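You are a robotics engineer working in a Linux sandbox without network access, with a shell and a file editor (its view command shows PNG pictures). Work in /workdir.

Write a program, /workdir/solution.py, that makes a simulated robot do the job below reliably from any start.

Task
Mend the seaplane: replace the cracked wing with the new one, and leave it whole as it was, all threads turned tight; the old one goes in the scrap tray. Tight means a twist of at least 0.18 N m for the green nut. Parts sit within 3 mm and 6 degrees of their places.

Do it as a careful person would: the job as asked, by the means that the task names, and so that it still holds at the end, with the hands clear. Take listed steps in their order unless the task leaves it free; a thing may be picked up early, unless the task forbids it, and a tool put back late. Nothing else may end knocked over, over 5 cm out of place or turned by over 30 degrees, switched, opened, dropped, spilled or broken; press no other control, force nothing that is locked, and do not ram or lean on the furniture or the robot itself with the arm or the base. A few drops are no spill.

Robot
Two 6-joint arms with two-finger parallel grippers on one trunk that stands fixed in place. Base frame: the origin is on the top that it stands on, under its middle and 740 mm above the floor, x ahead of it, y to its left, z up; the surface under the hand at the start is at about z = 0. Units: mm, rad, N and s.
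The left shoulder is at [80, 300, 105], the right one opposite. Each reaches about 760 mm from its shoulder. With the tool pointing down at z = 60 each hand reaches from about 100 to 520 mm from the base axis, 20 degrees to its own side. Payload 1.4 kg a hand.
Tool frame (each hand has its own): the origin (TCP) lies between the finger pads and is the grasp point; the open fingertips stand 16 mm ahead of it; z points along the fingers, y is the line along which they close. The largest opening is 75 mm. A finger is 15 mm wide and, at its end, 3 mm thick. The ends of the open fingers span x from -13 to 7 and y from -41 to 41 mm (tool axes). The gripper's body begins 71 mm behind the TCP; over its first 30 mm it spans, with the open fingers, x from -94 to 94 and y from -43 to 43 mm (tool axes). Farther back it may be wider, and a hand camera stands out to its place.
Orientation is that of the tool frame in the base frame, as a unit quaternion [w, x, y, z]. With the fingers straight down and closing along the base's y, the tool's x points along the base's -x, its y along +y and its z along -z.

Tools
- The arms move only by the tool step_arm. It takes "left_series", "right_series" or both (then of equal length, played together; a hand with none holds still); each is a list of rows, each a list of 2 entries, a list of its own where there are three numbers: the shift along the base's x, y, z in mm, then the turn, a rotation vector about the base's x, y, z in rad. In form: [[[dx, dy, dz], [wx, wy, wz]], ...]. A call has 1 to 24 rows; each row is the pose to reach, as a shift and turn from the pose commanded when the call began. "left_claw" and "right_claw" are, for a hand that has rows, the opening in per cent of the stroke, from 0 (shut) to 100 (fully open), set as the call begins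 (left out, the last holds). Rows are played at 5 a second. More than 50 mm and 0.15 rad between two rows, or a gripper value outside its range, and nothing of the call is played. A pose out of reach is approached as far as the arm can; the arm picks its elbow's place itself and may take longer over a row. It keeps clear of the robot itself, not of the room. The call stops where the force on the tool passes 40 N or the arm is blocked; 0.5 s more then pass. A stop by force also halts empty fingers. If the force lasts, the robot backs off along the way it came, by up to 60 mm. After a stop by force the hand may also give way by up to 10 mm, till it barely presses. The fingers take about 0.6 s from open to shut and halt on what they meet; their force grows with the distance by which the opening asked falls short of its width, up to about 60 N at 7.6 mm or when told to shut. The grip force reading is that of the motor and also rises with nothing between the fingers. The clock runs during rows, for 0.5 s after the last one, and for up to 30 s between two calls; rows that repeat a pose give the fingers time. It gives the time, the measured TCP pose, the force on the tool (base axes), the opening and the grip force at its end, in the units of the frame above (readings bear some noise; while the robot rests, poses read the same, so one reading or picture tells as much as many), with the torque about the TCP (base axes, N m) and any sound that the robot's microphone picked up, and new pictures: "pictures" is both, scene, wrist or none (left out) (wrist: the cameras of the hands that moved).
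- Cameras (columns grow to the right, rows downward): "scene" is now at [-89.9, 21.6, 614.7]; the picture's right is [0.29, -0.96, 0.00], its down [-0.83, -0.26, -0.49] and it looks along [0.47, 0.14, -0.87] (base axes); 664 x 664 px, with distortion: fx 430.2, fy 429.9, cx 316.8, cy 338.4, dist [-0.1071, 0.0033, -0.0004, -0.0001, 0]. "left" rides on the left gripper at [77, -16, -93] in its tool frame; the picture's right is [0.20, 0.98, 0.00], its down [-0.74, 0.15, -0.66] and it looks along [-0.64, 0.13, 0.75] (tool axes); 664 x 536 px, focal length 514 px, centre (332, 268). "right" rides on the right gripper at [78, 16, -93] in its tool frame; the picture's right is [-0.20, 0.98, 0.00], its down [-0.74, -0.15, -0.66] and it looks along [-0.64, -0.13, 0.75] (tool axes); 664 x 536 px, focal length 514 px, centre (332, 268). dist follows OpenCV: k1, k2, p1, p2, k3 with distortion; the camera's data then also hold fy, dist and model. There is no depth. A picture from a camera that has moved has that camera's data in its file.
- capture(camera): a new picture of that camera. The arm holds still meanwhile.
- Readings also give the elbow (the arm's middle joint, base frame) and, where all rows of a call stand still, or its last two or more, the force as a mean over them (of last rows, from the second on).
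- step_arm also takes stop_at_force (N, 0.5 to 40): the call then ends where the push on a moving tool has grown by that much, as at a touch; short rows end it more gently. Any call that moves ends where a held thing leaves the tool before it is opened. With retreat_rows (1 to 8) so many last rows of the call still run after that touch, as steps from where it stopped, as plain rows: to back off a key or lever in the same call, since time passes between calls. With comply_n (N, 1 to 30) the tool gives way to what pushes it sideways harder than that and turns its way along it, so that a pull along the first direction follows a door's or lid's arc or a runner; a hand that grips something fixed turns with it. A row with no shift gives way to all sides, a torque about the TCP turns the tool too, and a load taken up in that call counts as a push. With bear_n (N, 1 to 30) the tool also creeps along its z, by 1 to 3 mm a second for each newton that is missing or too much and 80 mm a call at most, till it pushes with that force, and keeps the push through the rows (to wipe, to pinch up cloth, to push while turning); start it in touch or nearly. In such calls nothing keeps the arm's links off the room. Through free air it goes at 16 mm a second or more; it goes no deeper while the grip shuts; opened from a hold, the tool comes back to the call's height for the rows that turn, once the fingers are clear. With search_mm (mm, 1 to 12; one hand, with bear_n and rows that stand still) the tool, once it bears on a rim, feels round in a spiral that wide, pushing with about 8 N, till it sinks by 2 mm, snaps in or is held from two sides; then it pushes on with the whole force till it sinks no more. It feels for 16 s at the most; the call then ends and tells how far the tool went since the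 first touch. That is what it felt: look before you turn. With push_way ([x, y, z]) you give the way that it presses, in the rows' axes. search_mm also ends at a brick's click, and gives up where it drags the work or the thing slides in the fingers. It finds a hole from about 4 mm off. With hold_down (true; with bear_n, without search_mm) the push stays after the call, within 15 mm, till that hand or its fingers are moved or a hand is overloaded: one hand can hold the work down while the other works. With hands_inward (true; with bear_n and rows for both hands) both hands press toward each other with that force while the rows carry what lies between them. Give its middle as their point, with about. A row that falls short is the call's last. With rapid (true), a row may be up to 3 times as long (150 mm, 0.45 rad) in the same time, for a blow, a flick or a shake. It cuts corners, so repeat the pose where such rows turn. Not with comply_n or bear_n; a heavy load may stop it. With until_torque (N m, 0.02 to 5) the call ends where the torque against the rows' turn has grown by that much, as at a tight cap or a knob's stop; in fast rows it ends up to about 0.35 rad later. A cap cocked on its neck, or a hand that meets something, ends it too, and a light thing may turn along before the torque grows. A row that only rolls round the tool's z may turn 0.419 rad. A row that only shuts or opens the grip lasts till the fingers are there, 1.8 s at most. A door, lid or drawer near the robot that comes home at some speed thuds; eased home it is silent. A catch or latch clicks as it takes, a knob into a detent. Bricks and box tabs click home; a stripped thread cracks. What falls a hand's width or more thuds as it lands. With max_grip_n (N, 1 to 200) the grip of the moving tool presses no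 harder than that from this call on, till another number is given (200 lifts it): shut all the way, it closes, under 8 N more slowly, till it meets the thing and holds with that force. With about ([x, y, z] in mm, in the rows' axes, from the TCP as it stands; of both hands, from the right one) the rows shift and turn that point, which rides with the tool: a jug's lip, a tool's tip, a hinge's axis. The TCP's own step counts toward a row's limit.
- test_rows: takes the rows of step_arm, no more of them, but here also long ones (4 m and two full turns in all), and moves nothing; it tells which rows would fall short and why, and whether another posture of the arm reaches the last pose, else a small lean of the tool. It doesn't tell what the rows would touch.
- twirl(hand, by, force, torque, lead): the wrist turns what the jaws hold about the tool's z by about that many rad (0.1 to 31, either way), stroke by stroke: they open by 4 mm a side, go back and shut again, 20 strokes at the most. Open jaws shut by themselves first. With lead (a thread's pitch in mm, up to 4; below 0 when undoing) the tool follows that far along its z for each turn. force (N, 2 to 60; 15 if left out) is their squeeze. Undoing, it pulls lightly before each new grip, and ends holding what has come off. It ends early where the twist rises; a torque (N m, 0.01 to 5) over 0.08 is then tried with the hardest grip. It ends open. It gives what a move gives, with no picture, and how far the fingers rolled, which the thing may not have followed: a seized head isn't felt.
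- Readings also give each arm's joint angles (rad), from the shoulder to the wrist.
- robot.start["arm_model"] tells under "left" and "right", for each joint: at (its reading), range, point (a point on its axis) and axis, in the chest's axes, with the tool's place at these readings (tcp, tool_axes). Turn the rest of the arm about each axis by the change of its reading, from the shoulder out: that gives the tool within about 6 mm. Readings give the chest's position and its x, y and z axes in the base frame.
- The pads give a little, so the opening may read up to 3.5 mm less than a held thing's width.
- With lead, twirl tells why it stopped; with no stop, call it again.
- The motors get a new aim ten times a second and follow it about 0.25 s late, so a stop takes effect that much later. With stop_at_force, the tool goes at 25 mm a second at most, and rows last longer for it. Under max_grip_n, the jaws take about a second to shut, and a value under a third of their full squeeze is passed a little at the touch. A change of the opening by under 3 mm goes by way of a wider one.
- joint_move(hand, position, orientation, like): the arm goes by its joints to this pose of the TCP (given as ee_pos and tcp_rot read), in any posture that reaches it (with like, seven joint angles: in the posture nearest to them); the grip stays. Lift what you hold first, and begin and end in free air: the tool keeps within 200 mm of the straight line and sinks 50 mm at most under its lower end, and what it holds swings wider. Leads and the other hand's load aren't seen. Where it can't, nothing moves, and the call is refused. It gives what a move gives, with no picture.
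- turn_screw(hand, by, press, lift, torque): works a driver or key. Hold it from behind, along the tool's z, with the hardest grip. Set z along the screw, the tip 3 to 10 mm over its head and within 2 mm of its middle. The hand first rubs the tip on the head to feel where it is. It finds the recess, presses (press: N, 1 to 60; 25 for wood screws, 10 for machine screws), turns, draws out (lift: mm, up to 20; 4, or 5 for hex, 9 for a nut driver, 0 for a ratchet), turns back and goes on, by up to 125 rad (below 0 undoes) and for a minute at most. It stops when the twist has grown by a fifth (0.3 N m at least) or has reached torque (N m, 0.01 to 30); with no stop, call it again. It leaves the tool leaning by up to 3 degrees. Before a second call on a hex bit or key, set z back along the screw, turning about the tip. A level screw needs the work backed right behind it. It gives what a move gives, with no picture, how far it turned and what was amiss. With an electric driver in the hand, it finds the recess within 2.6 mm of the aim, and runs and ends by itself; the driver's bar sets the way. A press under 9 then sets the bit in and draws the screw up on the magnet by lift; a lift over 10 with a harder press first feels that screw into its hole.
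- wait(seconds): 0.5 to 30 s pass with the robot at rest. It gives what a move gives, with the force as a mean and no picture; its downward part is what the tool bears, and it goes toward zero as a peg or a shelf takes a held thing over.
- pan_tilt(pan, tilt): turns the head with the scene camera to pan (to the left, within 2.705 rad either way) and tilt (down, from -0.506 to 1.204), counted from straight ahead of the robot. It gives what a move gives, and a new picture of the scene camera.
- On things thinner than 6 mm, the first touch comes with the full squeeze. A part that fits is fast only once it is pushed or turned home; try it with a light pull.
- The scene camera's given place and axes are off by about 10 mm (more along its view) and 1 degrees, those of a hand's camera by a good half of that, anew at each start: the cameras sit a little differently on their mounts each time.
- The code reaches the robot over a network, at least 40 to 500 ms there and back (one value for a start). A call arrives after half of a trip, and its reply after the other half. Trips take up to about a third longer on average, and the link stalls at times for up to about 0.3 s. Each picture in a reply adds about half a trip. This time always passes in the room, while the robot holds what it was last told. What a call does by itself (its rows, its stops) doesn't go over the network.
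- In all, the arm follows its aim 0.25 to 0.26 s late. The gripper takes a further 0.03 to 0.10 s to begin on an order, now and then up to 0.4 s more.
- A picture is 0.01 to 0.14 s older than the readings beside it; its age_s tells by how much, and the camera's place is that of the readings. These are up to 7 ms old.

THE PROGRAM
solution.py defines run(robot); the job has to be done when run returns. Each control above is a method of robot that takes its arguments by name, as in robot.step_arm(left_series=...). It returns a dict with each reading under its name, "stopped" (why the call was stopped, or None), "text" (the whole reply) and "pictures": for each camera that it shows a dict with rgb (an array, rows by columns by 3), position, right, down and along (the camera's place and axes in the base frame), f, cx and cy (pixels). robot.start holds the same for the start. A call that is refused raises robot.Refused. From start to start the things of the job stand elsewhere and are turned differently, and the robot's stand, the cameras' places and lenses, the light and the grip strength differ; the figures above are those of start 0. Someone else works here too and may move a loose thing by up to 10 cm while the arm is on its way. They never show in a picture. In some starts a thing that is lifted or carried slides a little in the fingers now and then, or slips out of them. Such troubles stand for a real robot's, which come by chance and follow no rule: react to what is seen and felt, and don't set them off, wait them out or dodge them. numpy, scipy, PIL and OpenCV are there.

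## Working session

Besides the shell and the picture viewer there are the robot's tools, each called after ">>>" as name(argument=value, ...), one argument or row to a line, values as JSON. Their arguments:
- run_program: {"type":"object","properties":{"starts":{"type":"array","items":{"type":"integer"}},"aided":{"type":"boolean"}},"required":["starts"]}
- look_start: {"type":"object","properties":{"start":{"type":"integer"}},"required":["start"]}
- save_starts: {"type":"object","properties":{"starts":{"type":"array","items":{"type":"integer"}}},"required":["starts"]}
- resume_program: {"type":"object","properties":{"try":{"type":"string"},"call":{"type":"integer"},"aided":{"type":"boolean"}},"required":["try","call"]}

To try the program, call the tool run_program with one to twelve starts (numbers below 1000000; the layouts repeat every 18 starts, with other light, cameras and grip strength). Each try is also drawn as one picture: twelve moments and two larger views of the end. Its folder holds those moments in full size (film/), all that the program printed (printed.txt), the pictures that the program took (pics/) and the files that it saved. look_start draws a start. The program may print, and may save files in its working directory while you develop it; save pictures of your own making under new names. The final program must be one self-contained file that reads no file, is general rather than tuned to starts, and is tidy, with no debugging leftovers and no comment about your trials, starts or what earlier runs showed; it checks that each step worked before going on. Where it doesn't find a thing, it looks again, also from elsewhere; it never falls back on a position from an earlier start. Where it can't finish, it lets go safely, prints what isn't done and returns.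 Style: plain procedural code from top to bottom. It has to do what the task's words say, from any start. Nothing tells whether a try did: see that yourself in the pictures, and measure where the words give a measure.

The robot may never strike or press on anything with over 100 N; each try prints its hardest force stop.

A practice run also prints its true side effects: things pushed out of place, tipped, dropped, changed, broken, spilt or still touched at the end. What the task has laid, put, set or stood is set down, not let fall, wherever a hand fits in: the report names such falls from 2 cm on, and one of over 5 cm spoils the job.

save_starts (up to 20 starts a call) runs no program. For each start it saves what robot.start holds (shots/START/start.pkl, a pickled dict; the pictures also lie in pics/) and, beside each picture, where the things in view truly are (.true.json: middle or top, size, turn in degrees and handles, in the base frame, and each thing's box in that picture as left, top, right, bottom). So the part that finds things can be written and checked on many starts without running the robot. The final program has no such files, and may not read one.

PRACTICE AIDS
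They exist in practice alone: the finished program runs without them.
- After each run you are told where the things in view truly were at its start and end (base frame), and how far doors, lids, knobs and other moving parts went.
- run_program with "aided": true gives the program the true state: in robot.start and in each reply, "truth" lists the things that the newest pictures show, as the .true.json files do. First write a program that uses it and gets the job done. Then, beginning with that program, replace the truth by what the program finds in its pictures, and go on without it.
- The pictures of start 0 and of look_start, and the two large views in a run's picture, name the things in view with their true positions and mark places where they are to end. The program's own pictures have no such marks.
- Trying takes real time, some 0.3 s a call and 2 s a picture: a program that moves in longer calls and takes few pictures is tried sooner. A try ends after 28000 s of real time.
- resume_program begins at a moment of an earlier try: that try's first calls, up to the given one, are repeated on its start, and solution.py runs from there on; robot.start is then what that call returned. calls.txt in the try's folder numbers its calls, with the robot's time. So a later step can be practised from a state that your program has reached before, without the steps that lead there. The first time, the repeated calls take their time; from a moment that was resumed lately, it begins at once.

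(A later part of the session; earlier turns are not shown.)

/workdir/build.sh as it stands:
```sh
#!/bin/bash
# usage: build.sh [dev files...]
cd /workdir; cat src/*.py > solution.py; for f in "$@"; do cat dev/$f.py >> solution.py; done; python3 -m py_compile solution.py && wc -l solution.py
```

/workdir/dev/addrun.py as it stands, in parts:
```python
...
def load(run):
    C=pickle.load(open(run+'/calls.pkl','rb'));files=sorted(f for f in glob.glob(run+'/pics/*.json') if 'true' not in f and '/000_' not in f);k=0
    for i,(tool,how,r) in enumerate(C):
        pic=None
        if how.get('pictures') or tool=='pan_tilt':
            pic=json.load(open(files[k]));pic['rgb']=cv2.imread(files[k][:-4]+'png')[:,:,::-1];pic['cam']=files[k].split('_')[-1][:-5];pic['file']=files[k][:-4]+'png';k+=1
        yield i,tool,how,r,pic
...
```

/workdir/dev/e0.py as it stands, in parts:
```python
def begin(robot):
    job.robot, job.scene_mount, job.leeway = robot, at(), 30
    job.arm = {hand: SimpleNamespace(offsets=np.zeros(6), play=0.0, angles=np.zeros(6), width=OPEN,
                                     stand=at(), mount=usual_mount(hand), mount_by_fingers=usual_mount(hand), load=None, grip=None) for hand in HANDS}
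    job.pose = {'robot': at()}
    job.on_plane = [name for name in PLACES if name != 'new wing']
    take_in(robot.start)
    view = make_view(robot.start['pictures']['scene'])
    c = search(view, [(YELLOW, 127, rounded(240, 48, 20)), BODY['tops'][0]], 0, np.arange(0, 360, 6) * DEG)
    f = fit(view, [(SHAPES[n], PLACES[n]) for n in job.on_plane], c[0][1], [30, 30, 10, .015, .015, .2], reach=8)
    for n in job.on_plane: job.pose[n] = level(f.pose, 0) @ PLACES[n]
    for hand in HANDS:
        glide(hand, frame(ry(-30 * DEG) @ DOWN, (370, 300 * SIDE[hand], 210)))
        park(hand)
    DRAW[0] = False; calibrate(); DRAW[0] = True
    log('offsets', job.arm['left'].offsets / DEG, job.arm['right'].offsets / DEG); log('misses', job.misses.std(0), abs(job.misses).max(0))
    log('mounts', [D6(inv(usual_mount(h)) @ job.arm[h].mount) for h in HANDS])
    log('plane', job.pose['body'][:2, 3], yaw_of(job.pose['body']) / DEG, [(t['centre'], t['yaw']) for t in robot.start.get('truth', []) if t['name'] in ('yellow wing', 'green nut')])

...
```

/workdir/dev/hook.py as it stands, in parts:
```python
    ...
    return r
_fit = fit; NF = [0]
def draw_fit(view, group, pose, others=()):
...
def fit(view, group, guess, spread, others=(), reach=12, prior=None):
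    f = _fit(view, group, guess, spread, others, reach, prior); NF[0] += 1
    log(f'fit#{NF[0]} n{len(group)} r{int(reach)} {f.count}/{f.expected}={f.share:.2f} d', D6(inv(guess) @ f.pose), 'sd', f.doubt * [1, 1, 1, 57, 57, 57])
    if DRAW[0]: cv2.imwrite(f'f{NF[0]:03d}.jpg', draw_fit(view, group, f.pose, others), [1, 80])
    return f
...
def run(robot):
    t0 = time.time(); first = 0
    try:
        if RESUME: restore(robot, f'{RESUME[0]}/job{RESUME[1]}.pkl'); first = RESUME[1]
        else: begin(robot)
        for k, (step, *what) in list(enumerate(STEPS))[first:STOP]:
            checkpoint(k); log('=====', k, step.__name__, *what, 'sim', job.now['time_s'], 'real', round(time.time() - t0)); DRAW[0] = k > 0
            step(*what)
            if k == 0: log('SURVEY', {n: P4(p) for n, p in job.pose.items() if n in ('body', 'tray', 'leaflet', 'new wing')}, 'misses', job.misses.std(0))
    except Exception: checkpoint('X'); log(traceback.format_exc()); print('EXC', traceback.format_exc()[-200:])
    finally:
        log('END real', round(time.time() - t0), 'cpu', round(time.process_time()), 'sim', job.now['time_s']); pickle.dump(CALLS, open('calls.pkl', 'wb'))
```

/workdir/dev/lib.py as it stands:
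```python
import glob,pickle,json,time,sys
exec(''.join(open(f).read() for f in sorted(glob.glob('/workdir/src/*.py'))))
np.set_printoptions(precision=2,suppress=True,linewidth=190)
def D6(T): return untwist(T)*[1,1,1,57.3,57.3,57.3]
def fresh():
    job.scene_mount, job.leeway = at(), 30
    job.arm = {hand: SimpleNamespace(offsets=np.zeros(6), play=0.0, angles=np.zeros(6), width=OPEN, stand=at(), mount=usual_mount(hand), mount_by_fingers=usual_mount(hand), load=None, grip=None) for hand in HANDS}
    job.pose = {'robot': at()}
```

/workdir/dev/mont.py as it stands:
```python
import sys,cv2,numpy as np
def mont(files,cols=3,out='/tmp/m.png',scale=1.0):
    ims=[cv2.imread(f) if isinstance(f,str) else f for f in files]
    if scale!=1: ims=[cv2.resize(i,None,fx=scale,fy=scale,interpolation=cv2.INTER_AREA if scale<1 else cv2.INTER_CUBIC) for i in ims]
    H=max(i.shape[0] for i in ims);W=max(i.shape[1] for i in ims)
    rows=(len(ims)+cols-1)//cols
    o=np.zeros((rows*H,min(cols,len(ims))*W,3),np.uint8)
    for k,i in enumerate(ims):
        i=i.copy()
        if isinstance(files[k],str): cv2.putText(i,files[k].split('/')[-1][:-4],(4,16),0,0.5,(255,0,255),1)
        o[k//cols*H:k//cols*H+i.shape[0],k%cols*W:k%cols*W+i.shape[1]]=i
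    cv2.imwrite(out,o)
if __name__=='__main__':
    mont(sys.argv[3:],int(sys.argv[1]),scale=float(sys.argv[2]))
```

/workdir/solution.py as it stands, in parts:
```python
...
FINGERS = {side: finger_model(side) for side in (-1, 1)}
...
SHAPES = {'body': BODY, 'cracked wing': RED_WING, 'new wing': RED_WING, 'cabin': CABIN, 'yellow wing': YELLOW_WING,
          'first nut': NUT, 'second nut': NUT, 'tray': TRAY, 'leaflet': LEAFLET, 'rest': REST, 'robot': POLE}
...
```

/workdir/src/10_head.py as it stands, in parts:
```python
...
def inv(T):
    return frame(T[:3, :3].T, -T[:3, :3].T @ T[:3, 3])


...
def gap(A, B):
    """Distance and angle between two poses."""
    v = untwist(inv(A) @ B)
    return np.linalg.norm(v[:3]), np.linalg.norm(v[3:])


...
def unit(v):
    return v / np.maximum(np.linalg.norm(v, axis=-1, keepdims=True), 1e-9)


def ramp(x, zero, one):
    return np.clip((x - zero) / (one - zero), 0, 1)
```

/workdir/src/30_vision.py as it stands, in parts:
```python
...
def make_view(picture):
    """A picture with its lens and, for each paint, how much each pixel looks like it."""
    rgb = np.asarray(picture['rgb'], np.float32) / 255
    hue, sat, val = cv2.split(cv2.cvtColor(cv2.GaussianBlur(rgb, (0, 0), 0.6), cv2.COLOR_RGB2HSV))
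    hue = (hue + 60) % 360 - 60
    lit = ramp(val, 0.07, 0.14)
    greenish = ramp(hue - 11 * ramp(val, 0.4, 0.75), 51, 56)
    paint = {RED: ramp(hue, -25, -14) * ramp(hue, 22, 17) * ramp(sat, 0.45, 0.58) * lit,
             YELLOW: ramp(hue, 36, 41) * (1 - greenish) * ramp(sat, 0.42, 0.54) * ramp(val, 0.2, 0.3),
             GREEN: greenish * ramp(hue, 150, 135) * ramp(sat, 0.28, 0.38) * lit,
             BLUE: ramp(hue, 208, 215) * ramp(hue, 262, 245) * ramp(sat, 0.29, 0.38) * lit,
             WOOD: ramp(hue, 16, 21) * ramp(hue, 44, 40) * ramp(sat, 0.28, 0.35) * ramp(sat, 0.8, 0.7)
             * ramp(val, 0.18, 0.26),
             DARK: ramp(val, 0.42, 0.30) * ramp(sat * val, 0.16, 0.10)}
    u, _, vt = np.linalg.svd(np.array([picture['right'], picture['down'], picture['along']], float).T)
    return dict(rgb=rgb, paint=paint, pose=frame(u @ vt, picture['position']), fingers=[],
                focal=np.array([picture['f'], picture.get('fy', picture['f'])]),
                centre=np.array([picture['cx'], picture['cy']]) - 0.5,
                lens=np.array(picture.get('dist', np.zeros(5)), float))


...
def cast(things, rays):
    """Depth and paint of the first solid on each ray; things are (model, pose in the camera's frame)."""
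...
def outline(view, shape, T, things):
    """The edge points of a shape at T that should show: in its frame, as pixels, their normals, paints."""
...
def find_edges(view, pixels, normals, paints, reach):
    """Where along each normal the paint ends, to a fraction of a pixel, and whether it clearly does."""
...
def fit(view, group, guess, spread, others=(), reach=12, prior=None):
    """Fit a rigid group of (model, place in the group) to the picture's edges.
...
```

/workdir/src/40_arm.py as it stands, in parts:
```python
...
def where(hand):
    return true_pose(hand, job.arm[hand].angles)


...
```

View /workdir/runs/016_start15/film.png

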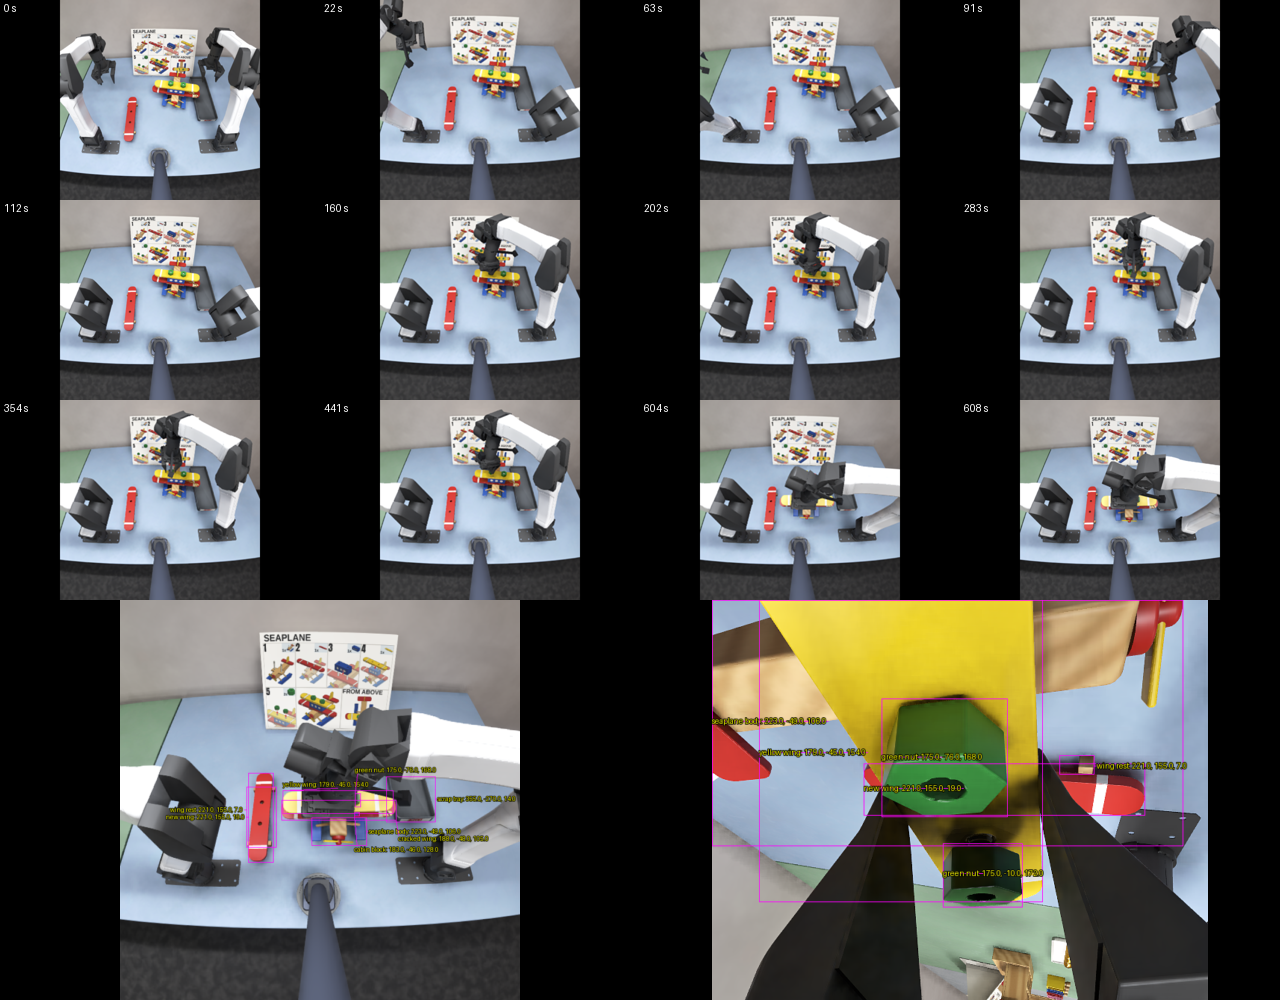

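```bash
cd /workdir && cut -c1-210 runs/016_start15/log.txt | awk -F'[][]' '$2>=186' | grep -v -e 'r10 ' | head -120
```

```text
[186] roll = None r [356.4 -89.  158.9 -66.5  12.5] F[-4.4 -1.   0.4] Mz -0.09 w26.1 err[-1.4 -1.3  0.6  0.7] spare 4
[187] glide = None r [356.4 -87.1 158.9 -66.2  12.3] F[-4.4 -2.  -0.6] Mz -0.04 w26.1 err[-1.3  0.5  0.   0.5] spare 4
[189]  TRUTH {'green nut': [(355, -69, 147, 87, 0), (346, -134, 136, -98, 0)]}
[189]  fit#99 n5 r37 73/174=0.42 d [-0.6 -1.1  0.4  0.   0.   0.2] sd [0.3 0.3 0.3 0.1 0.1 0.1]
[189] look_at_nut = False NUT [ -33.7    0.4  146.9 -174.9    0. ] z 146.94 drift [2.3 0.1 0.  2.5 0. ]
[190]  fit#100 n5 r37 105/168=0.62 d [-0.5 -0.5  0.9  0.1  0.1  0. ] sd [0.3 0.3 0.3 0.1 0.1 0.1]
[190] look_at_nut = True NUT [ -33.    0.  147. -175.    0.] z 146.97 drift [ 1.7 -0.4  0.   2.5  0. ]
[191] roll = None r [351.2 -80.8 159.4 175.1  11.9] F[ 1.9  0.3 -0.6] Mz 0.07 w44.4 err[-0.9  3.4  1.1  1.2] spare 11
[192] glide = None r [352.2 -85.7 155.7 173.9  11.5] F[-2.3 -1.6 -0.9] Mz -0.02 w44.4 err[ 0.1 -1.6 -2.5  0.7] spare 11
[193] glide = None r [353.2 -86.4 157.7 173.3  11.8] F[-1.6 -1.2 -2.5] Mz 0.04 w44.4 err[ 1.  -2.3 -0.6  0.8] spare 11
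[194] glide = None r [353.2 -85.6 158.2 173.4  12. ] F[ 0.8  0.4 -0.2] Mz -0.07 w44.4 err[ 1.1 -1.4 -0.   0.5] spare 11
[195] close_on = True r [352.9 -85.1 159.1 173.8  12.4] F[1.  0.3 0. ] Mz -0.01 w26.3
[196] roll = None r [356.6 -86.9 160.6 -66.5  11.9] F[ 1.   0.2 -0.5] Mz -0.04 w26.3 err[-1.   0.2  1.6  0.7] spare 4
[197] glide = None r [356.4 -87.2 159.7 -66.   12.1] F[-3.4 -0.5  0. ] Mz -0.05 w26.5 err[-1.1 -0.1 -0.9  0.3] spare 3
[199]  TRUTH {'cabin bloc': [(351, -102, 100, -98, 0)], 'yellow win': [(351, -102, 123, -98, 0)], 'green nut': [(355, -69, 148, -153, 0), (346, -134, 136, -98, 0)], 'cracked wi': [(351, -102, 77, -98, 0)]}
[199]  fit#104 n5 r37 105/172=0.61 d [0.3 0.2 0.9 0.1 0.1 0.3] sd [0.3 0.3 0.3 0.1 0.1 0.1]
[199] look_at_nut = True NUT [-33.    0.  147.7 -54.5   0. ] z 147.67 drift [ 2.1 -0.2  0.   2.8  0. ]
[200] roll = None r [350.5 -81.8 160.4 175.4  12.1] F[-0.8 -1.4 -1.8] Mz 0.07 w44.4 err[-1.5  2.8  1.4  0.7] spare 11
[201] glide = None r [352.7 -84.8 160.5 174.4  12.1] F[1.9 1.6 1.4] Mz 0.01 w44.4 err[ 0.7 -0.3  1.5  0.3] spare 11
[202] glide = None r [352.  -85.3 157.7 174.5  11.6] F[-1.7 -1.  -1.5] Mz 0.01 w44.4 err[-0.  -0.7 -1.3  0.6] spare 11
[203] glide = None r [352.8 -85.1 157.4 174.5  11.9] F[-1.1 -0.8 -1. ] Mz 0.01 w44.4 err[ 0.7 -0.6 -1.6  0.5] spare 11
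[204] close_on = True r [352.3 -85.3 157.9 174.5  11.8] F[-0.2  0.2  0.8] Mz 0.01 w26.3
[205] roll = None r [360.5 -90.3 160.8 -66.4  12.3] F[1.8 2.1 1.1] Mz -0.05 w26.3 err[ 3.2 -2.8  1.5  0.7] spare 4
[206] glide = None r [355.9 -87.9 160.4 -65.8  12. ] F[-3.1 -1.4 -2.4] Mz -0.03 w26.3 err[-1.5 -0.5 -0.4  0.5] spare 3
[207] glide = None r [355.8 -87.3 165.6 -65.5  12.4] F[ 0.4 -0.3  0.5] Mz -0.03 w26.3 err[-0.1  0.6 -3.8  0.9] spare 3
[208] TRUTH {'green nut': [(355, -69, 155, -33, 1), (346, -134, 136, -98, 0)]}
[208] fit#108 n5 r30 69/163=0.42 d [-0.9 -1.4 -0.7 -0.1  0.2  0.1] sd [0.5 0.4 0.5 0.2 0.1 0.2]
[209] glide = None r [354.9 -87.1 165.2 -65.6  12.3] F[0.7 0.4 0.4] Mz 0.01 w26.3 err[-1.   0.8  4.9  0.9] spare 3
[211]  TRUTH {'green nut': [(355, -69, 148, -33, 0), (346, -134, 136, -98, 0)]}
[211]  fit#109 n5 r37 68/164=0.41 d [-0.7 -1.1  0.1  0.   0.1  0.3] sd [0.3 0.3 0.3 0.1 0.1 0.1]
[211] look_at_nut = False NUT [-33.3  -0.8 153.1  64.9   1.1] z 153.06 drift [ 2.1 -0.2  0.   2.8  0. ]
[212]  fit#110 n5 r37 68/164=0.41 d [-0.8 -1.2 -0.  -0.   0.1  0.3] sd [0.3 0.3 0.4 0.1 0.1 0.1]
[212] look_at_nut = False NUT [-33.3  -0.8 153.1  64.9   1.1] z 153.06 drift [ 2.1 -0.2  0.   2.8  0. ]
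[212] recover first nut
[214]  glide = None r [354.2 -87.  201.8 -63.7  15.4] F[-1.2 -0.5 -1.5] Mz -0.02 w74.9 err[-0.8 -0.  -2.6  1.1] spare 4
[214]  locate first nut
[214]   park left
[214]   park right
[216]    travel = None r [  98.3 -498.7  219.    99.5   36.5] F[ 1.  -0.4  0.5] Mz 0.00 w74.9 err[ 0.6 -0.7 -0.5  0.2] spare 23
[217] ===== 2 unscrew second nut sim 486.4 real 427
[217] choose_turner = (right,0.10) 
[217] reach_nut right second nut 0.10 1
[218]  travel = None r [ 342.1 -149.7  173.4  108.7    6.3] F[0.7 1.3 1.2] Mz 0.01 w44.3 err[-0.4 -1.6  0.5  0.4] spare 4
[219]   fit#111 n5 r34 159/186=0.85 d [ 0.3 -0.5  0.1  0.1  0.   0.1] sd [0.2 0.2 0.2 0.1 0.1 0.1]
[219]  look_at_nut = True NUT [ 33.   -0.  136.   -0.2   0. ] z 135.99 drift [ 2.4 -0.7  0.   2.9  0. ]
[220]  glide = None r [ 340.6 -148.5  148.8  108.9    6.1] F[0.9 0.5 0.7] Mz 0.04 w44.3 err[-1.3 -0.2  1.9  0.4] spare 7
[221]   fit#115 n5 r39 124/155=0.80 d [-0.1 -0.5  0.2  0.   0.1 -0.1] sd [0.2 0.1 0.2 0.1 0.1 0.1]
[221]  look_at_nut = True NUT [ 33.   -0.  136.2   0.3   0. ] z 136.20 drift [ 2.2 -1.2  0.   2.8  0. ]
[222] roll = None r [ 341.1 -148.4  147.1  109.3    6.2] F[-0.4 -0.2 -0.7] Mz -0.03 w44.3 err[-0.3 -0.3 -0.1  0.6] spare 7
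[223] close_on = True r [ 341.8 -148.2  146.4  109.5    6.2] F[-0.3 -1.   0.6] Mz 0.02 w26.4
[225] roll = None r [ 344.1 -151.9  147.8  -70.6    5.7] F[ 0.9 -0.1  0.9] Mz -0.05 w26.4 err[ 1.5 -1.5 -0.4  0.4] spare 9
[226] glide = None r [ 342.9 -151.5  147.2  -70.2    5.7] F[1.5 0.9 0.4] Mz -0.04 w26.4 err[ 0.3 -1.1 -0.6  0.4] spare 9
[228]  TRUTH {'seaplane b': [(384, -106, 70, -97, 0)], 'cabin bloc': [(351, -102, 100, -97, 0)], 'yellow win': [(351, -102, 123, -97, 0)], 'green nut': [(355, -69, 148, -32, 0), (347, -135, 137, 83, 0)], 'crack
[228]  fit#119 n5 r32 119/186=0.64 d [-0.1  0.   0.3 -0.   0.1  0.6] sd [0.2 0.3 0.2 0.1 0.1 0.1]
[228] look_at_nut = True NUT [  33.    -0.   136.8 -179.9    0. ] z 136.79 drift [ 2.1 -1.2  0.   3.4  0. ]
[230] roll = None r [ 343.5 -148.9  147.5  110.     6.4] F[ 0.9  1.  -0.9] Mz 0.05 w44.2 err[ 1.7 -0.9 -0.3  0.4] spare 7
[231] glide = None r [ 342.4 -147.9  148.5  109.8    5.9] F[0.9 0.7 1.1] Mz 0.05 w44.2 err[0.5 0.  0.7 0.2] spare 7
[232] glide = None r [ 341.1 -149.   147.4  109.8    6.1] F[3.8 0.6 1.4] Mz -0.02 w44.2 err[-0.7 -1.  -0.4  0.2] spare 7
[233] glide = None r [ 340.9 -148.9  147.2  109.8    6. ] F[-1.2 -0.1 -1. ] Mz 0.01 w44.2 err[-0.9 -0.9 -0.6  0.4] spare 7
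[234] close_on = True r [ 341.3 -147.8  148.5  109.7    5.7] F[1.7 1.5 0.7] Mz -0.01 w26.3
[236] roll = None r [ 343.  -152.3  149.2  -70.4    5.8] F[-1.5 -1.2  0.2] Mz -0.05 w26.2 err[ 0.1 -2.   0.4  0.4] spare 8
[237] glide = None r [ 343.1 -152.1  149.3  -70.1    5.7] F[ 0.8 -1.4  0.6] Mz -0.04 w26.2 err[ 0.3 -1.8  0.1  0.3] spare 8
[239]  TRUTH {'seaplane b': [(384, -107, 70, -97, 0)], 'green nut': [(355, -70, 148, -32, 0), (347, -135, 138, -98, 0)]}
[239]  fit#123 n5 r32 123/186=0.66 d [ 0.2  0.   0.3 -0.   0.1  0. ] sd [0.3 0.2 0.3 0.1 0.1 0.1]
[239] look_at_nut = True NUT [ 33.   -0.  138.   -0.4   0. ] z 137.98 drift [ 2.3 -1.2  0.   3.5  0. ]
[241] roll = None r [ 340.9 -148.3  149.2  109.5    6.2] F[ 1.5 -0.1 -0.7] Mz 0.05 w44.3 err[-1.  -0.1  0.3  0.2] spare 7
[242] glide = None r [ 341.5 -149.2  149.   109.3    6.2] F[1.3 0.2 0.3] Mz 0.02 w44.3 err[-0.3 -1.   0.1  0.3] spare 7
[243] glide = None r [ 341.7 -149.4  149.1  109.4    5.9] F[ 0.4  0.  -0.8] Mz 0.00 w44.3 err[-0.2 -1.2  0.2  0.1] spare 7
[244] glide = None r [ 341.5 -149.1  149.   109.3    6. ] F[1.3 0.6 1.1] Mz 0.02 w44.3 err[-0.4 -0.9  0.1  0.1] spare 7
[245] close_on = True r [ 342.  -148.6  150.2  109.2    5.9] F[-2.5 -1.5 -0.3] Mz -0.09 w26.2
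[247] roll = None r [ 343.6 -152.9  150.7  -70.6    5.6] F[-1.3 -2.8  0. ] Mz 0.00 w26.2 err[ 0.7 -2.3  0.7  0.5] spare 8
[248] glide = None r [ 343.9 -152.5  150.9  -70.5    5.6] F[ 2.7 -1.1  2.2] Mz -0.04 w26.2 err[ 1.  -2.   0.2  0.4] spare 8
[250]  TRUTH {'cabin bloc': [(351, -103, 100, -97, 0)], 'yellow win': [(351, -103, 123, -97, 0)], 'green nut': [(355, -70, 148, -32, 0), (347, -136, 139, 82, 0)], 'cracked wi': [(351, -103, 77, -97, 0)]}
[250]  fit#127 n5 r32 122/188=0.65 d [ 0.4  0.5  0.3 -0.   0.2  0.5] sd [0.2 0.2 0.2 0.1 0.1 0.1]
[250] look_at_nut = False NUT [ 32.2  -0.2 139.  179.6   0. ] z 138.98 drift [ 2.7 -0.7  0.   4.   0. ]
[251]  fit#131 n5 r32 122/189=0.65 d [ 0.   0.   0.3 -0.   0.1  0. ] sd [0.3 0.3 0.2 0.1 0.1 0.1]
[251] look_at_nut = False NUT [ 32.2  -0.2 139.  179.6   0. ] z 138.98 drift [ 2.7 -0.7  0.   4.   0. ]
[251] recover second nut
[253]  glide = None r [ 342.9 -147.4  186.3  -69.5    8.6] F[2.5 1.7 1.3] Mz 0.00 w75.2 err[ 0.6  3.7 -3.4  1. ] spare 3
[253]  locate second nut
[253]   park left
[253]   park right
[255]    travel = None r [  99.  -499.1  220.   100.    36.5] F[ 0.  -0.6  1.2] Mz 0.01 w75.2 err[ 1.1 -1.2  0.5  0.4] spare 23
[256] ===== 3 take_off yellow wing sim 573.1 real 529
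[256] take yellow wing .
[256]  choose_grip = (right,[ 3.3 -0.  13.3 -0.  12. ]) 
[258]  travel = None r [ 348.7 -121.   167.4  -99.6   12. ] F[1.1 0.6 0.5] Mz 0.03 w65.5 err[0.7 0.1 0.2 0.1] spare 10
[259]   fit#135 n6 r45 168/225=0.75 d [ 0.5  0.6  0.3  0.   0.1 -0.1] sd [0.2 0.1 0.2 0.1 0.1 0.1]
[259]  look_at = 0.86 
[260]  glide = None r [ 348.5 -121.4  147.8  -99.7   11.5] F[1.1 0.8 0.8] Mz 0.00 w65.5 err[-0.   0.2 -2.5  0.8] spare 14
[261]   fit#136 n6 r23 156/219=0.71 d [ 0.3  0.6  0.7  0.1  0.1 -0.1] sd [0.2 0.1 0.1 0.1 0.1 0.1]
[261]  look_at = 0.77 
[262]  glide = None r [ 348.7 -121.1  139.5  -99.8   12.1] F[1.  1.1 0.4] Mz 0.01 w65.5 err[-0.4  1.   1.2  0.1] spare 17
[263]  glide = None r [ 347.7 -121.8  135.4  -99.8   12. ] F[0.6 1.  0.4] Mz 0.01 w65.5 err[-1.4  0.3 -0.9  0.1] spare 17
[264]  glide = None r [ 348.2 -121.7  136.1  -99.7   12. ] F[-2.1 -0.5 -0.2] Mz -0.03 w65.5 err[-0.9  0.4 -0.2  0.1] spare 17
[265]  glide = None r [ 349.5 -122.1  137.2  -99.8   12.2] F[-1.3 -0.3 -1.2] Mz -0.01 w65.5 err[0.4 0.  1.  0.2] spare 17
[266]  glide = None r [ 350.  -122.6  137.   -99.8   12.2] F[0.  0.7 0.8] Mz -0.04 w65.5 err[ 0.9 -0.5  0.7  0.3] spare 17
[267]  close_on = True r [ 349.1 -122.8  137.2  -99.8   12.2] F[0.1 0.3 0.1] Mz -0.02 w47.0
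[267]  lift_free right
[268]   glide = None r [ 350.2 -122.2  142.8 -100.    11.6] F[-0.4 -0.6 -5.8] Mz -0.01 w47.0 err[ 1.1  0.6 -9.9  0.9] spare 14
[269]   glide = None r [ 346.4 -123.6  165.5  -99.9   11.3] F[-2.3 -1.2 -5.6] Mz 0.00 w47.0 err[-2.7 -0.8 -2.7  1.6] spare 10
[270]   glide = None r [ 348.7 -122.6  166.8 -100.    11.9] F[-2.3 -2.1 -6.9] Mz 0.03 w47.0 err[-0.3  0.2 -1.3  0.6] spare 10
[270] put_aside right
[270]  choose_spot = [130. -40.   5. -90.   0.] 
[270]  lay_down right [130. -40.   5. -90.   0.]
[271]   travel = None r [186.1 -49.  135.  -87.9  25.8] F[ 4.6 -9.2 28.4] Mz -0.06 w47.0 err[56.1 -5.  70.9 20. ] spare 39
[272]   TRUTH {'seaplane b': [(243, -42, 94, -92, 20)], 'cabin bloc': [(201, -41, 110, -91, 20)], 'yellow win': [(193, -40, 132, -92, 20)], 'green nut': [(186, -7, 155, -28, 20), (187, -74, 147, 87, 20)], 'crac
[272]    fit#137 n1 r26 67/141=0.48 d [ 0.2 -0.   1.6  0.  -6.1  0.1] sd [1.3 0.1 0.2 0.9 0.2 0.1]
[272]    fit#138 n1 r90 61/133=0.46 d [16.9  0.   3.3  0.1 -6.1  0.1] sd [0.4 0.1 0.3 1.1 0.2 0.1]
[272]   check_grip = False 
[272]   lower right [130. -40.   5. -90.   0.] (36,18,6,2,-1.50)
[273]     !! step_arm stopped in row 3 (right hand): the force on the tool passed its limit at 45 N (the readings are from after the stop); the commanded pose is now the measured one | stops so far: 1, the hard
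[273]    glide = stopped in row 3 (right hand): the force on the tool passed its limit at 45 N (the readings are from after the stop); the commanded pose is now the measured one r [196.8 -58.2 140.3 -87.9  27.8
[274]    !! step_arm None | stops so far: 1, the hardest at 45 N
[274]   glide = None r [178.5 -53.7 161.7 -88.4  22.2] F[-0.3 -2.8 -8.1] Mz 0.00 w47.1 err[-18.2   4.5 -23.6   6.8] spare 25
[275]  !! pan_tilt None | stops so far: 1, the hardest at 45 N
[275]  TRUTH {'seaplane b': [(223, -49, 106, -92, 13)], 'cabin bloc': [(183, -46, 128, -92, 13)], 'yellow win': [(179, -45, 154, -91, 16)], 'green nut': [(175, -10, 172, -26, 13), (175, -76, 168, 88, 13)], 'cra
[275]  choose_spot RAISED Stuck('there is no free spot for the yellow wing')
[275] put_aside RAISED Stuck('there is no free spot for the yellow wing')
[275] Traceback (most recent call last):
```

```bash
cd /workdir/runs/016_start15 && grep -e 'fit#12[89]' -e 'fit#130' log.txt; python3 ../../dev/mont.py 2 1 f099.jpg f109.jpg f127.jpg f128.jpg
```

```text
[250]  fit#128 n1 r10 24/58=0.41 d [-0.  -0.  -0.1 -0.  -0.  -0.8] sd [0.1 0.1 0.3 0.2 0.2 1.4]
[250]  fit#129 n1 r10 22/58=0.38 d [-0.   0.  -0.2  0.  -0.  19.1] sd [0.1 0.1 0.4 0.2 0.2 1.4]
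[250]  fit#130 n1 r10 24/58=0.41 d [  0.   -0.   -0.1   0.   -0.  -20.6] sd [0.1 0.1 0.3 0.2 0.2 1.4]
```

View /tmp/m.png

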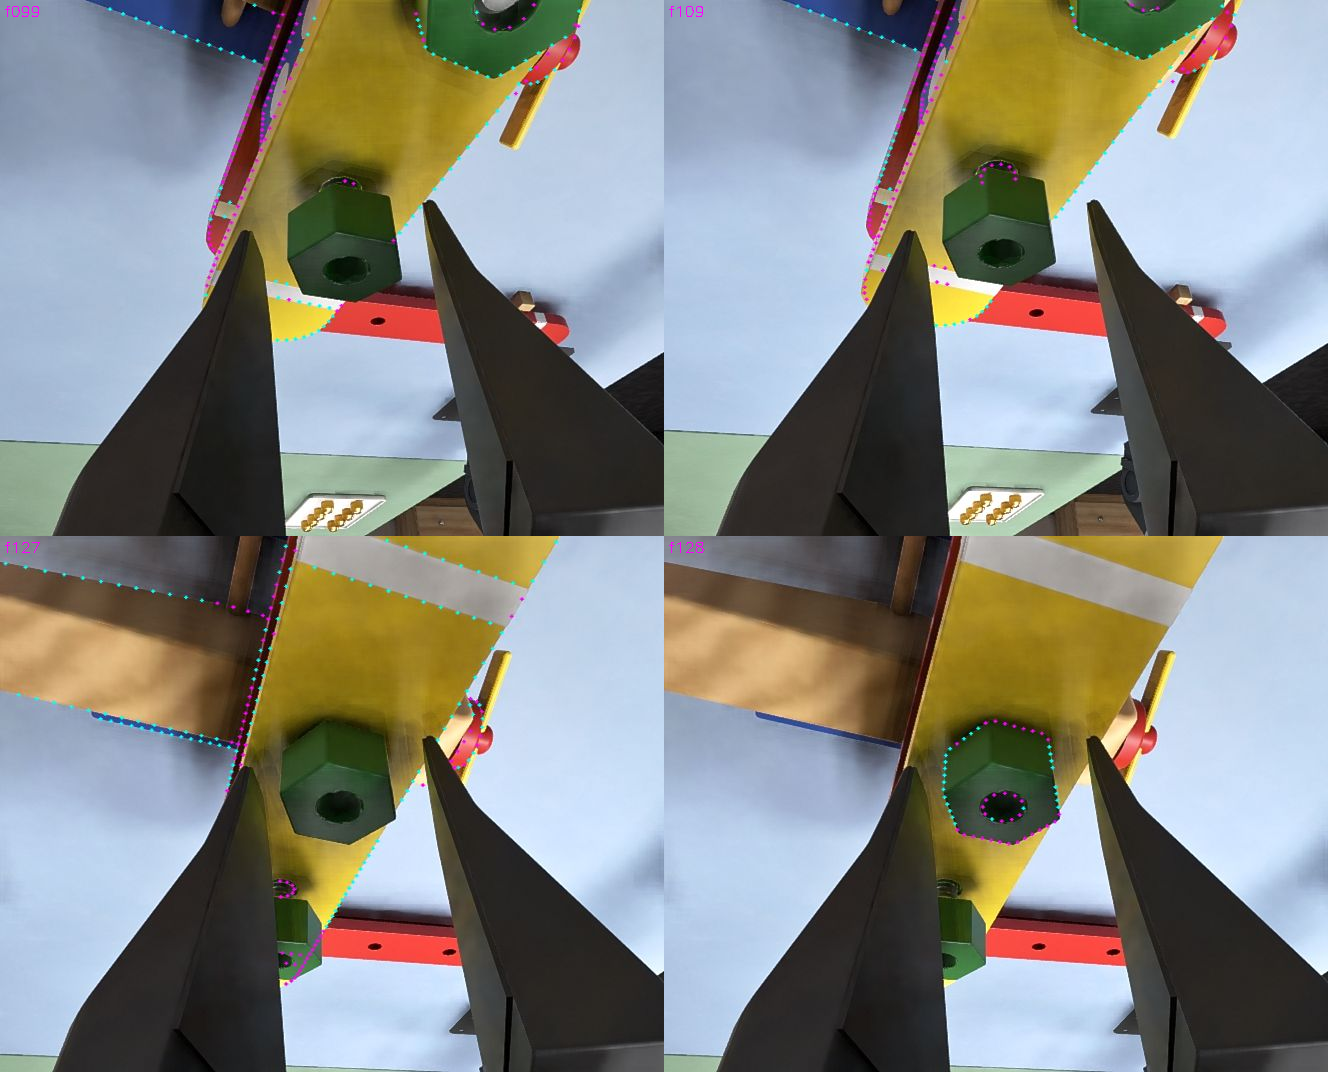

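```bash
cd /workdir && ls runs; ls runs/016_start15/pics | tail -12; python3 - <<'E'
import cv2,numpy as np,glob
fs=sorted(glob.glob('/workdir/runs/016_start15/pics/*right.png'))
print(len(fs), fs[-8:])
E
tail -3 runs/016_start15/calls.txt | cut -c1-200; grep -n "" runs/016_start15/calls.txt | sed -n 1,6p | cut -c1-150
```

```text
002_start0
003_start1
004_start0
004_start1
004_start17
004_start8
007_start0
007_start15
008_start0
008_start15
009_start0
010_start0
011_start0
012_start0
013_start0
014_start0
015_start0
015_start1
015_start15
015_start7
016_start0
016_start15
293_right.json
293_right.png
298_scene.json
298_scene.png
301_right.json
301_right.png
303_right.json
303_right.png
314_right.json
314_right.png
318_scene.json
318_scene.png
40 ['/workdir/runs/016_start15/pics/261_right.png', '/workdir/runs/016_start15/pics/268_right.png', '/workdir/runs/016_start15/pics/280_right.png', '/workdir/runs/016_start15/pics/292_right.png', '/workdir/runs/016_start15/pics/293_right.png', '/workdir/runs/016_start15/pics/301_right.png', '/workdir/runs/016_start15/pics/303_right.png', '/workdir/runs/016_start15/pics/314_right.png']
273 605.0 s step_arm
274 606.6 s step_arm
275 608.0 s pan_tilt
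1:1 2.0 s step_arm
2:2 6.3 s step_arm
3:3 8.4 s step_arm
4:4 12.7 s step_arm
5:5 14.3 s pan_tilt
6:6 21.7 s step_arm
```

```bash
cd /workdir && python3 - <<'E'
s=open('dev/hook.py').read()
s=s.replace("""    if DRAW[0]: cv2""","""    FITS.append(dict(n=NF[0], call=len(CALLS) - 1, pose=view['pose'], fingers=named(view['fingers']), group=named(group), guess=guess, spread=spread, others=named(others), reach=reach, prior=prior, result=f.pose, share=f.share))
    if DRAW[0]: cv2""")
s=s.replace("_fit = fit; NF = [0]","""_fit = fit; NF = [0]; FITS = []
def named(things): return [(next(k for k, v in {**SHAPES, **FINGERS}.items() if v is s), X) for s, X in things]""")
s=s.replace("pickle.dump(CALLS, open('calls.pkl', 'wb'))","pickle.dump(CALLS, open('calls.pkl', 'wb')); pickle.dump(FITS, open('fits.pkl', 'wb'))")
open('dev/hook.py','w').write(s)
E
./build.sh hook
cat > dev/replay.py <<'E'
# replays a run's recorded replies through solution.py (must be the same logic) to get fits.pkl
import sys,os,pickle,glob,json,cv2,shutil
run_dir=os.path.abspath(sys.argv[1]); os.makedirs('/tmp/replay',exist_ok=True); os.chdir('/tmp/replay')
C=pickle.load(open(run_dir+'/calls.pkl','rb'));files=sorted(f for f in glob.glob(run_dir+'/pics/*.json') if 'true' not in f and '/000_' not in f)
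class Robot:
    def __init__(s): s.i=0;s.k=0;s.start=pickle.load(open(f"/workdir/shots/{int(run_dir.split('start')[-1])}/start.pkl",'rb'))
    def __getattr__(s,name):
        def f(**how):
            tool,h,r=C[s.i];s.i+=1;r=dict(r);assert tool==name
            if h.get('pictures') or tool=='pan_tilt':
                fn=files[s.k];s.k+=1;pic=json.load(open(fn));pic['rgb']=cv2.imread(fn[:-4]+'png')[:,:,::-1];r['pictures']={fn.split('_')[-1][:-5]:pic}
            return r
        return f
exec(open('/workdir/solution.py').read().replace("DRAW[0] = k > 0","DRAW[0] = False"))
run(Robot()); shutil.copy('fits.pkl',run_dir)
E
time python3 dev/replay.py runs/016_start15; tail -2 /tmp/replay/log.txt; time python3 dev/replay.py runs/016_start0; tail -2 /tmp/replay/log.txt
```

```text
1648 solution.py
EXC "<string>", line 1620, in g
  File "<string>", line 1253, in put_aside
  File "<string>", line 1620, in g
  File "<string>", line 1054, in choose_spot
Stuck: there is no free spot for the yellow wing


[275] END real 22 cpu 23 sim 608.0
EXC in unscrew
  File "<string>", line 1620, in g
  File "<string>", line 1394, in reach_nut
  File "<string>", line 1620, in g
  File "<string>", line 674, in travel
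Stuck: the left hand has no free way


[180] END real 12 cpu 13 sim 442.4
real	0m22.445s
user	0m22.136s
sys	0m0.525s

real	0m12.764s
user	0m12.656s
sys	0m0.320s
```

```bash
cd /workdir && cat > dev/fl.py <<'E'
exec(open('/workdir/dev/addrun.py').read().split("if __name__")[0])
ALL={**SHAPES,**FINGERS}
def unn(l): return [(ALL[k],X) for k,X in l]
def fits(run,skip=None):
    pics={i:pic for i,tool,how,r,pic in load(run) if pic};last=None
    for f in pickle.load(open(run+'/fits.pkl','rb')):
        if skip and skip(f): continue
        c=max(i for i in pics if i<=f['call'])
        if c!=last: v=make_view(pics[c]);last=c
        yield f,dict(v,pose=f['pose'],fingers=unn(f['fingers']),file=pics[c]['file'],cam=pics[c]['cam'])
def paint_map(view,things,step=4):
    h,w=view['rgb'].shape[:2];u,v=np.meshgrid(np.arange(0,w,step),np.arange(0,h,step))
    rays=unit(np.c_[(np.c_[u.ravel(),v.ravel()]-view['centre'])/view['focal'],np.ones(u.size)])
    cam=inv(view['pose']);return cast([(s,cam@X) for s,X in things]+view['fingers'],rays)[1].reshape(u.shape)
E
cat > dev/t21.py <<'E'
exec(open('/workdir/dev/fl.py').read())
S={p:[] for p in range(6)}
for run in sys.argv[1:]:
  seen=set()
  for f,v in fits(run,lambda f: f['group'][0][0]!='body' or f['share']<0.4):
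    if v['cam']=='scene' or v['file'] in seen: continue
    seen.add(v['file'])
    pm=paint_map(v,[(s,f['result']@X) for s,X in unn(f['group'])]+unn(f['others']))
    rgb=cv2.GaussianBlur(v['rgb'],(0,0),.6)[::4,::4]
    for p in S:
        m=cv2.erode((pm==p).astype(np.uint8),np.ones((3,3),np.uint8))>0
        c=np.c_[rgb[m],v['paint'][p][::4,::4][m]];S[p].append(c[np.random.permutation(len(c))[:300]])
import matplotlib; matplotlib.use('Agg'); import matplotlib.pyplot as plt
fig,ax=plt.subplots(6,2,figsize=(13,14))
for p in S:
    c=np.vstack(S[p]).astype(np.float32);h,s,val=cv2.cvtColor(c[None,:,:3],cv2.COLOR_RGB2HSV)[0].T;h=(h+60)%360-60
    print(p,len(c),c[:,3].mean())
    ax[p,0].scatter(h,s,c=c[:,:3],s=2);ax[p,1].scatter(h,val,c=c[:,:3],s=2)
    for a in ax[p]: a.set_xlim(-60,300);a.set_ylim(0,1);a.grid()
plt.tight_layout();plt.savefig('/tmp/m.png',dpi=85)
E
python3 dev/t21.py runs/016_start15 runs/016_start0
```

```text
Traceback (most recent call last):
  File "/workdir/dev/t21.py", line 13, in <module>
    import matplotlib; matplotlib.use('Agg'); import matplotlib.pyplot as plt
    ^^^^^^^^^^^^^^^^^
ModuleNotFoundError: No module named 'matplotlib'
```

```bash
cd /workdir && sed -i '/^import matplotlib/,$d' dev/t21.py && cat >> dev/t21.py <<'E'
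pickle.dump(S,open('/tmp/S.pkl','wb'))
W,H=720,200;im=np.full((6*H,2*W,3),255,np.uint8)
for p in S:
    c=np.vstack(S[p]).astype(np.float32);h,s,val=cv2.cvtColor(c[None,:,:3],cv2.COLOR_RGB2HSV)[0].T;h=(h+60)%360-60
    print(p,len(c),c[:,3].mean())
    for k,y in enumerate((s,val)):
        for g in range(-60,300,20): cv2.line(im,(k*W+2*(g+60),p*H),(k*W+2*(g+60),p*H+H),(225,225,225));cv2.putText(im,str(g),(k*W+2*(g+60),p*H+H-3),0,.3,(0,0,0))
        for g in range(5): cv2.line(im,(k*W,p*H+g*H//5),(k*W+W,p*H+g*H//5),(225,225,225) if g else (0,0,0))
        im[(p*H+(1-y)*(H-1)).astype(int),(k*W+2*(h+60)).astype(int).clip(0,2*W-1)]=np.where(c[:,3:]>.5,c[:,2::-1]*255,[255,0,255])
cv2.imwrite('/tmp/m.png',im)
E
python3 dev/t21.py runs/016_start15 runs/016_start0
```

```text
0 20391 0.9151393
1 21900 0.88433033
2 21300 0.86353564
3 17861 0.7054123
4 13583 0.9558349
5 21900 0.98932827
```

View /tmp/m.png

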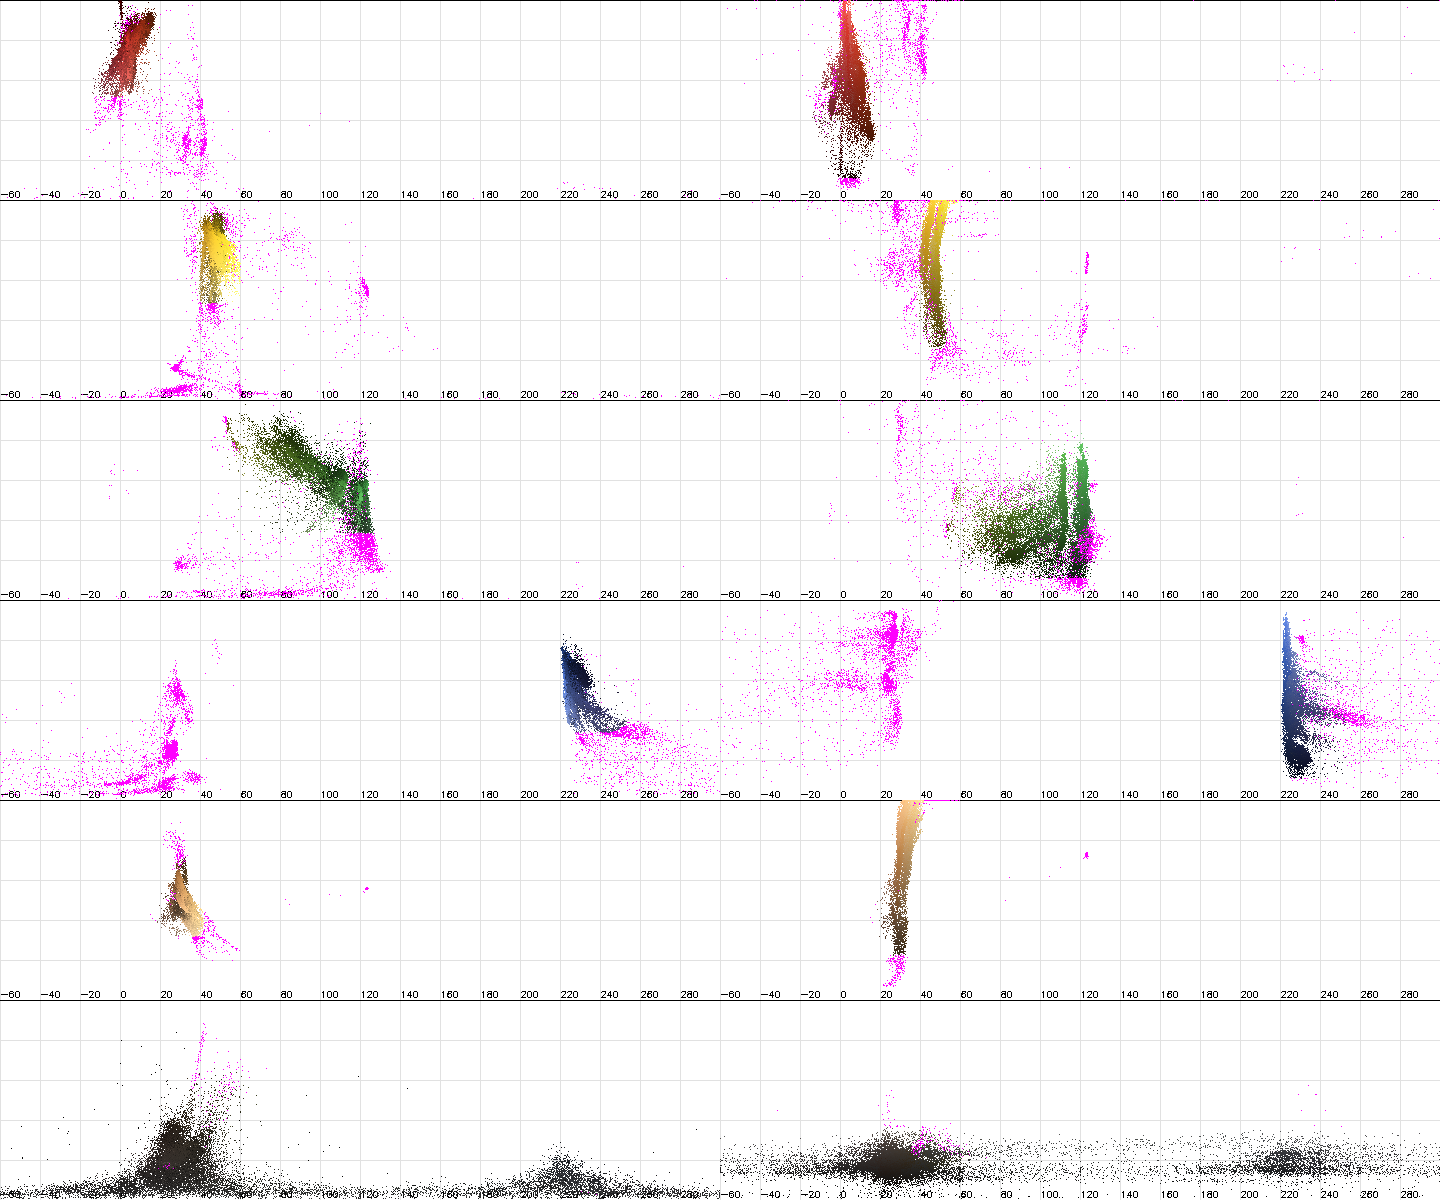

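```bash
cd /workdir && python3 - <<'E'
s=open('src/30_vision.py').read()
s=s.replace("YELLOW: ramp(hue, 36, 41) * (1 - greenish) * ramp(sat, 0.42, 0.54) * ramp(val, 0.2, 0.3),",
"YELLOW: ramp(hue + 8 * ramp(sat, 0.6, 0.72), 36, 41) * (1 - greenish) * ramp(sat, 0.38, 0.48)\n             * ramp(val, 0.2, 0.3),")
s=s.replace("GREEN: greenish * ramp(hue, 150, 135) * ramp(sat, 0.28, 0.38) * lit,",
"GREEN: greenish * ramp(hue, 160, 140) * lit\n             * ramp(sat + 0.19 * ramp(hue, 80, 100) * ramp(val, 0.6, 0.45), 0.28, 0.36),")
s=s.replace("RED: ramp(hue, -25, -14) * ramp(hue, 22, 17) * ramp(sat, 0.45, 0.58) * lit,","RED: ramp(hue, -25, -14) * ramp(hue, 22, 17) * ramp(sat + 0.12 * ramp(hue, 10, 4), 0.45, 0.58) * lit,")
open('src/30_vision.py','w').write(s)
E
cat > dev/bench.py <<'E'
exec(open('/workdir/dev/fl.py').read())
def draw_fit(view, group, pose, others=()):
    im = (view['rgb'][:, :, ::-1] * 255).astype(np.uint8).copy(); cam = inv(view['pose'])
    things = [(s, cam @ pose @ X) for s, X in group] + [(s, cam @ X) for s, X in others] + view['fingers']
    for s, X in group:
        _, px, n, paints = outline(view, s, cam @ pose @ X, things)
        if len(px):
            q, ok = find_edges(view, px, n, paints, 3); ok &= np.abs(((q - px) * n).sum(1)) < 1.3
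            for u, g in zip(px, ok): cv2.circle(im, tuple((u * 16).astype(int)), 20, (255, 255, 0) if g else (255, 0, 255), -1, cv2.LINE_AA, 4)
    return im
if __name__=='__main__':
  R={};os.makedirs('/tmp/b',exist_ok=True);os.system('rm /tmp/b/*')
  for run in sys.argv[1:]:
    seen=set()
    for f,v in fits(run,lambda f:f['share']<0.3):
        key=(v['file'],f['group'][0][0])
        if key in seen: continue
        seen.add(key)
        g=fit(v,unn(f['group']),f['guess'],f['spread'],unn(f['others']),f['reach'])
        R.setdefault((f['group'][0][0],len(f['group'])),[]).append((g.share,f['share'],gap(g.pose,f['result'])[0],run[5:],f['n']))
        if g.share<0.66: cv2.imwrite(f"/tmp/b/{g.share:.2f}_{run[5:]}_{f['n']}.jpg",draw_fit(v,unn(f['group']),g.pose,unn(f['others'])))
  for k,l in R.items():
    a=np.array([x[:3] for x in l]);print(k,len(l),'new',np.percentile(a[:,0],[0,10,50]),'old',np.percentile(a[:,1],[0,10,50]),'moved',np.percentile(a[:,2],[50,90,100]))
E
python3 dev/bench.py runs/016_start15 runs/016_start0; ls /tmp/b | head -30
```

```text
('body', 6) 31 new [0.7  0.76 0.88] old [0.67 0.75 0.86] moved [0.01 0.07 0.2 ]
(-1, 2) 27 new [0.62 0.74 0.95] old [0.62 0.74 0.95] moved [0. 0. 0.]
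('body', 5) 44 new [0.57 0.67 0.75] old [0.41 0.61 0.69] moved [0.01 0.14 2.51]
('first nut', 1) 41 new [0.53 0.67 0.74] old [0.41 0.53 0.73] moved [0.   0.08 0.2 ]
('yellow wing', 1) 1 new [0.48 0.48 0.48] old [0.48 0.48 0.48] moved [0.01 0.01 0.01]
0.48_016_start15_137.jpg
0.53_016_start0_85.jpg
0.56_016_start15_44.jpg
0.57_016_start15_108.jpg
0.60_016_start15_110.jpg
0.60_016_start15_52.jpg
0.61_016_start15_109.jpg
0.62_016_start0_20.jpg
0.63_016_start0_33.jpgrm: cannot remove '/tmp/b/*': No such file or directory
```

```bash
cd /tmp/b && python3 /workdir/dev/mont.py 3 0.75 0.53* 0.56* 0.57* 0.60*52* 0.62* 0.63*
```

```text
(no output)
```

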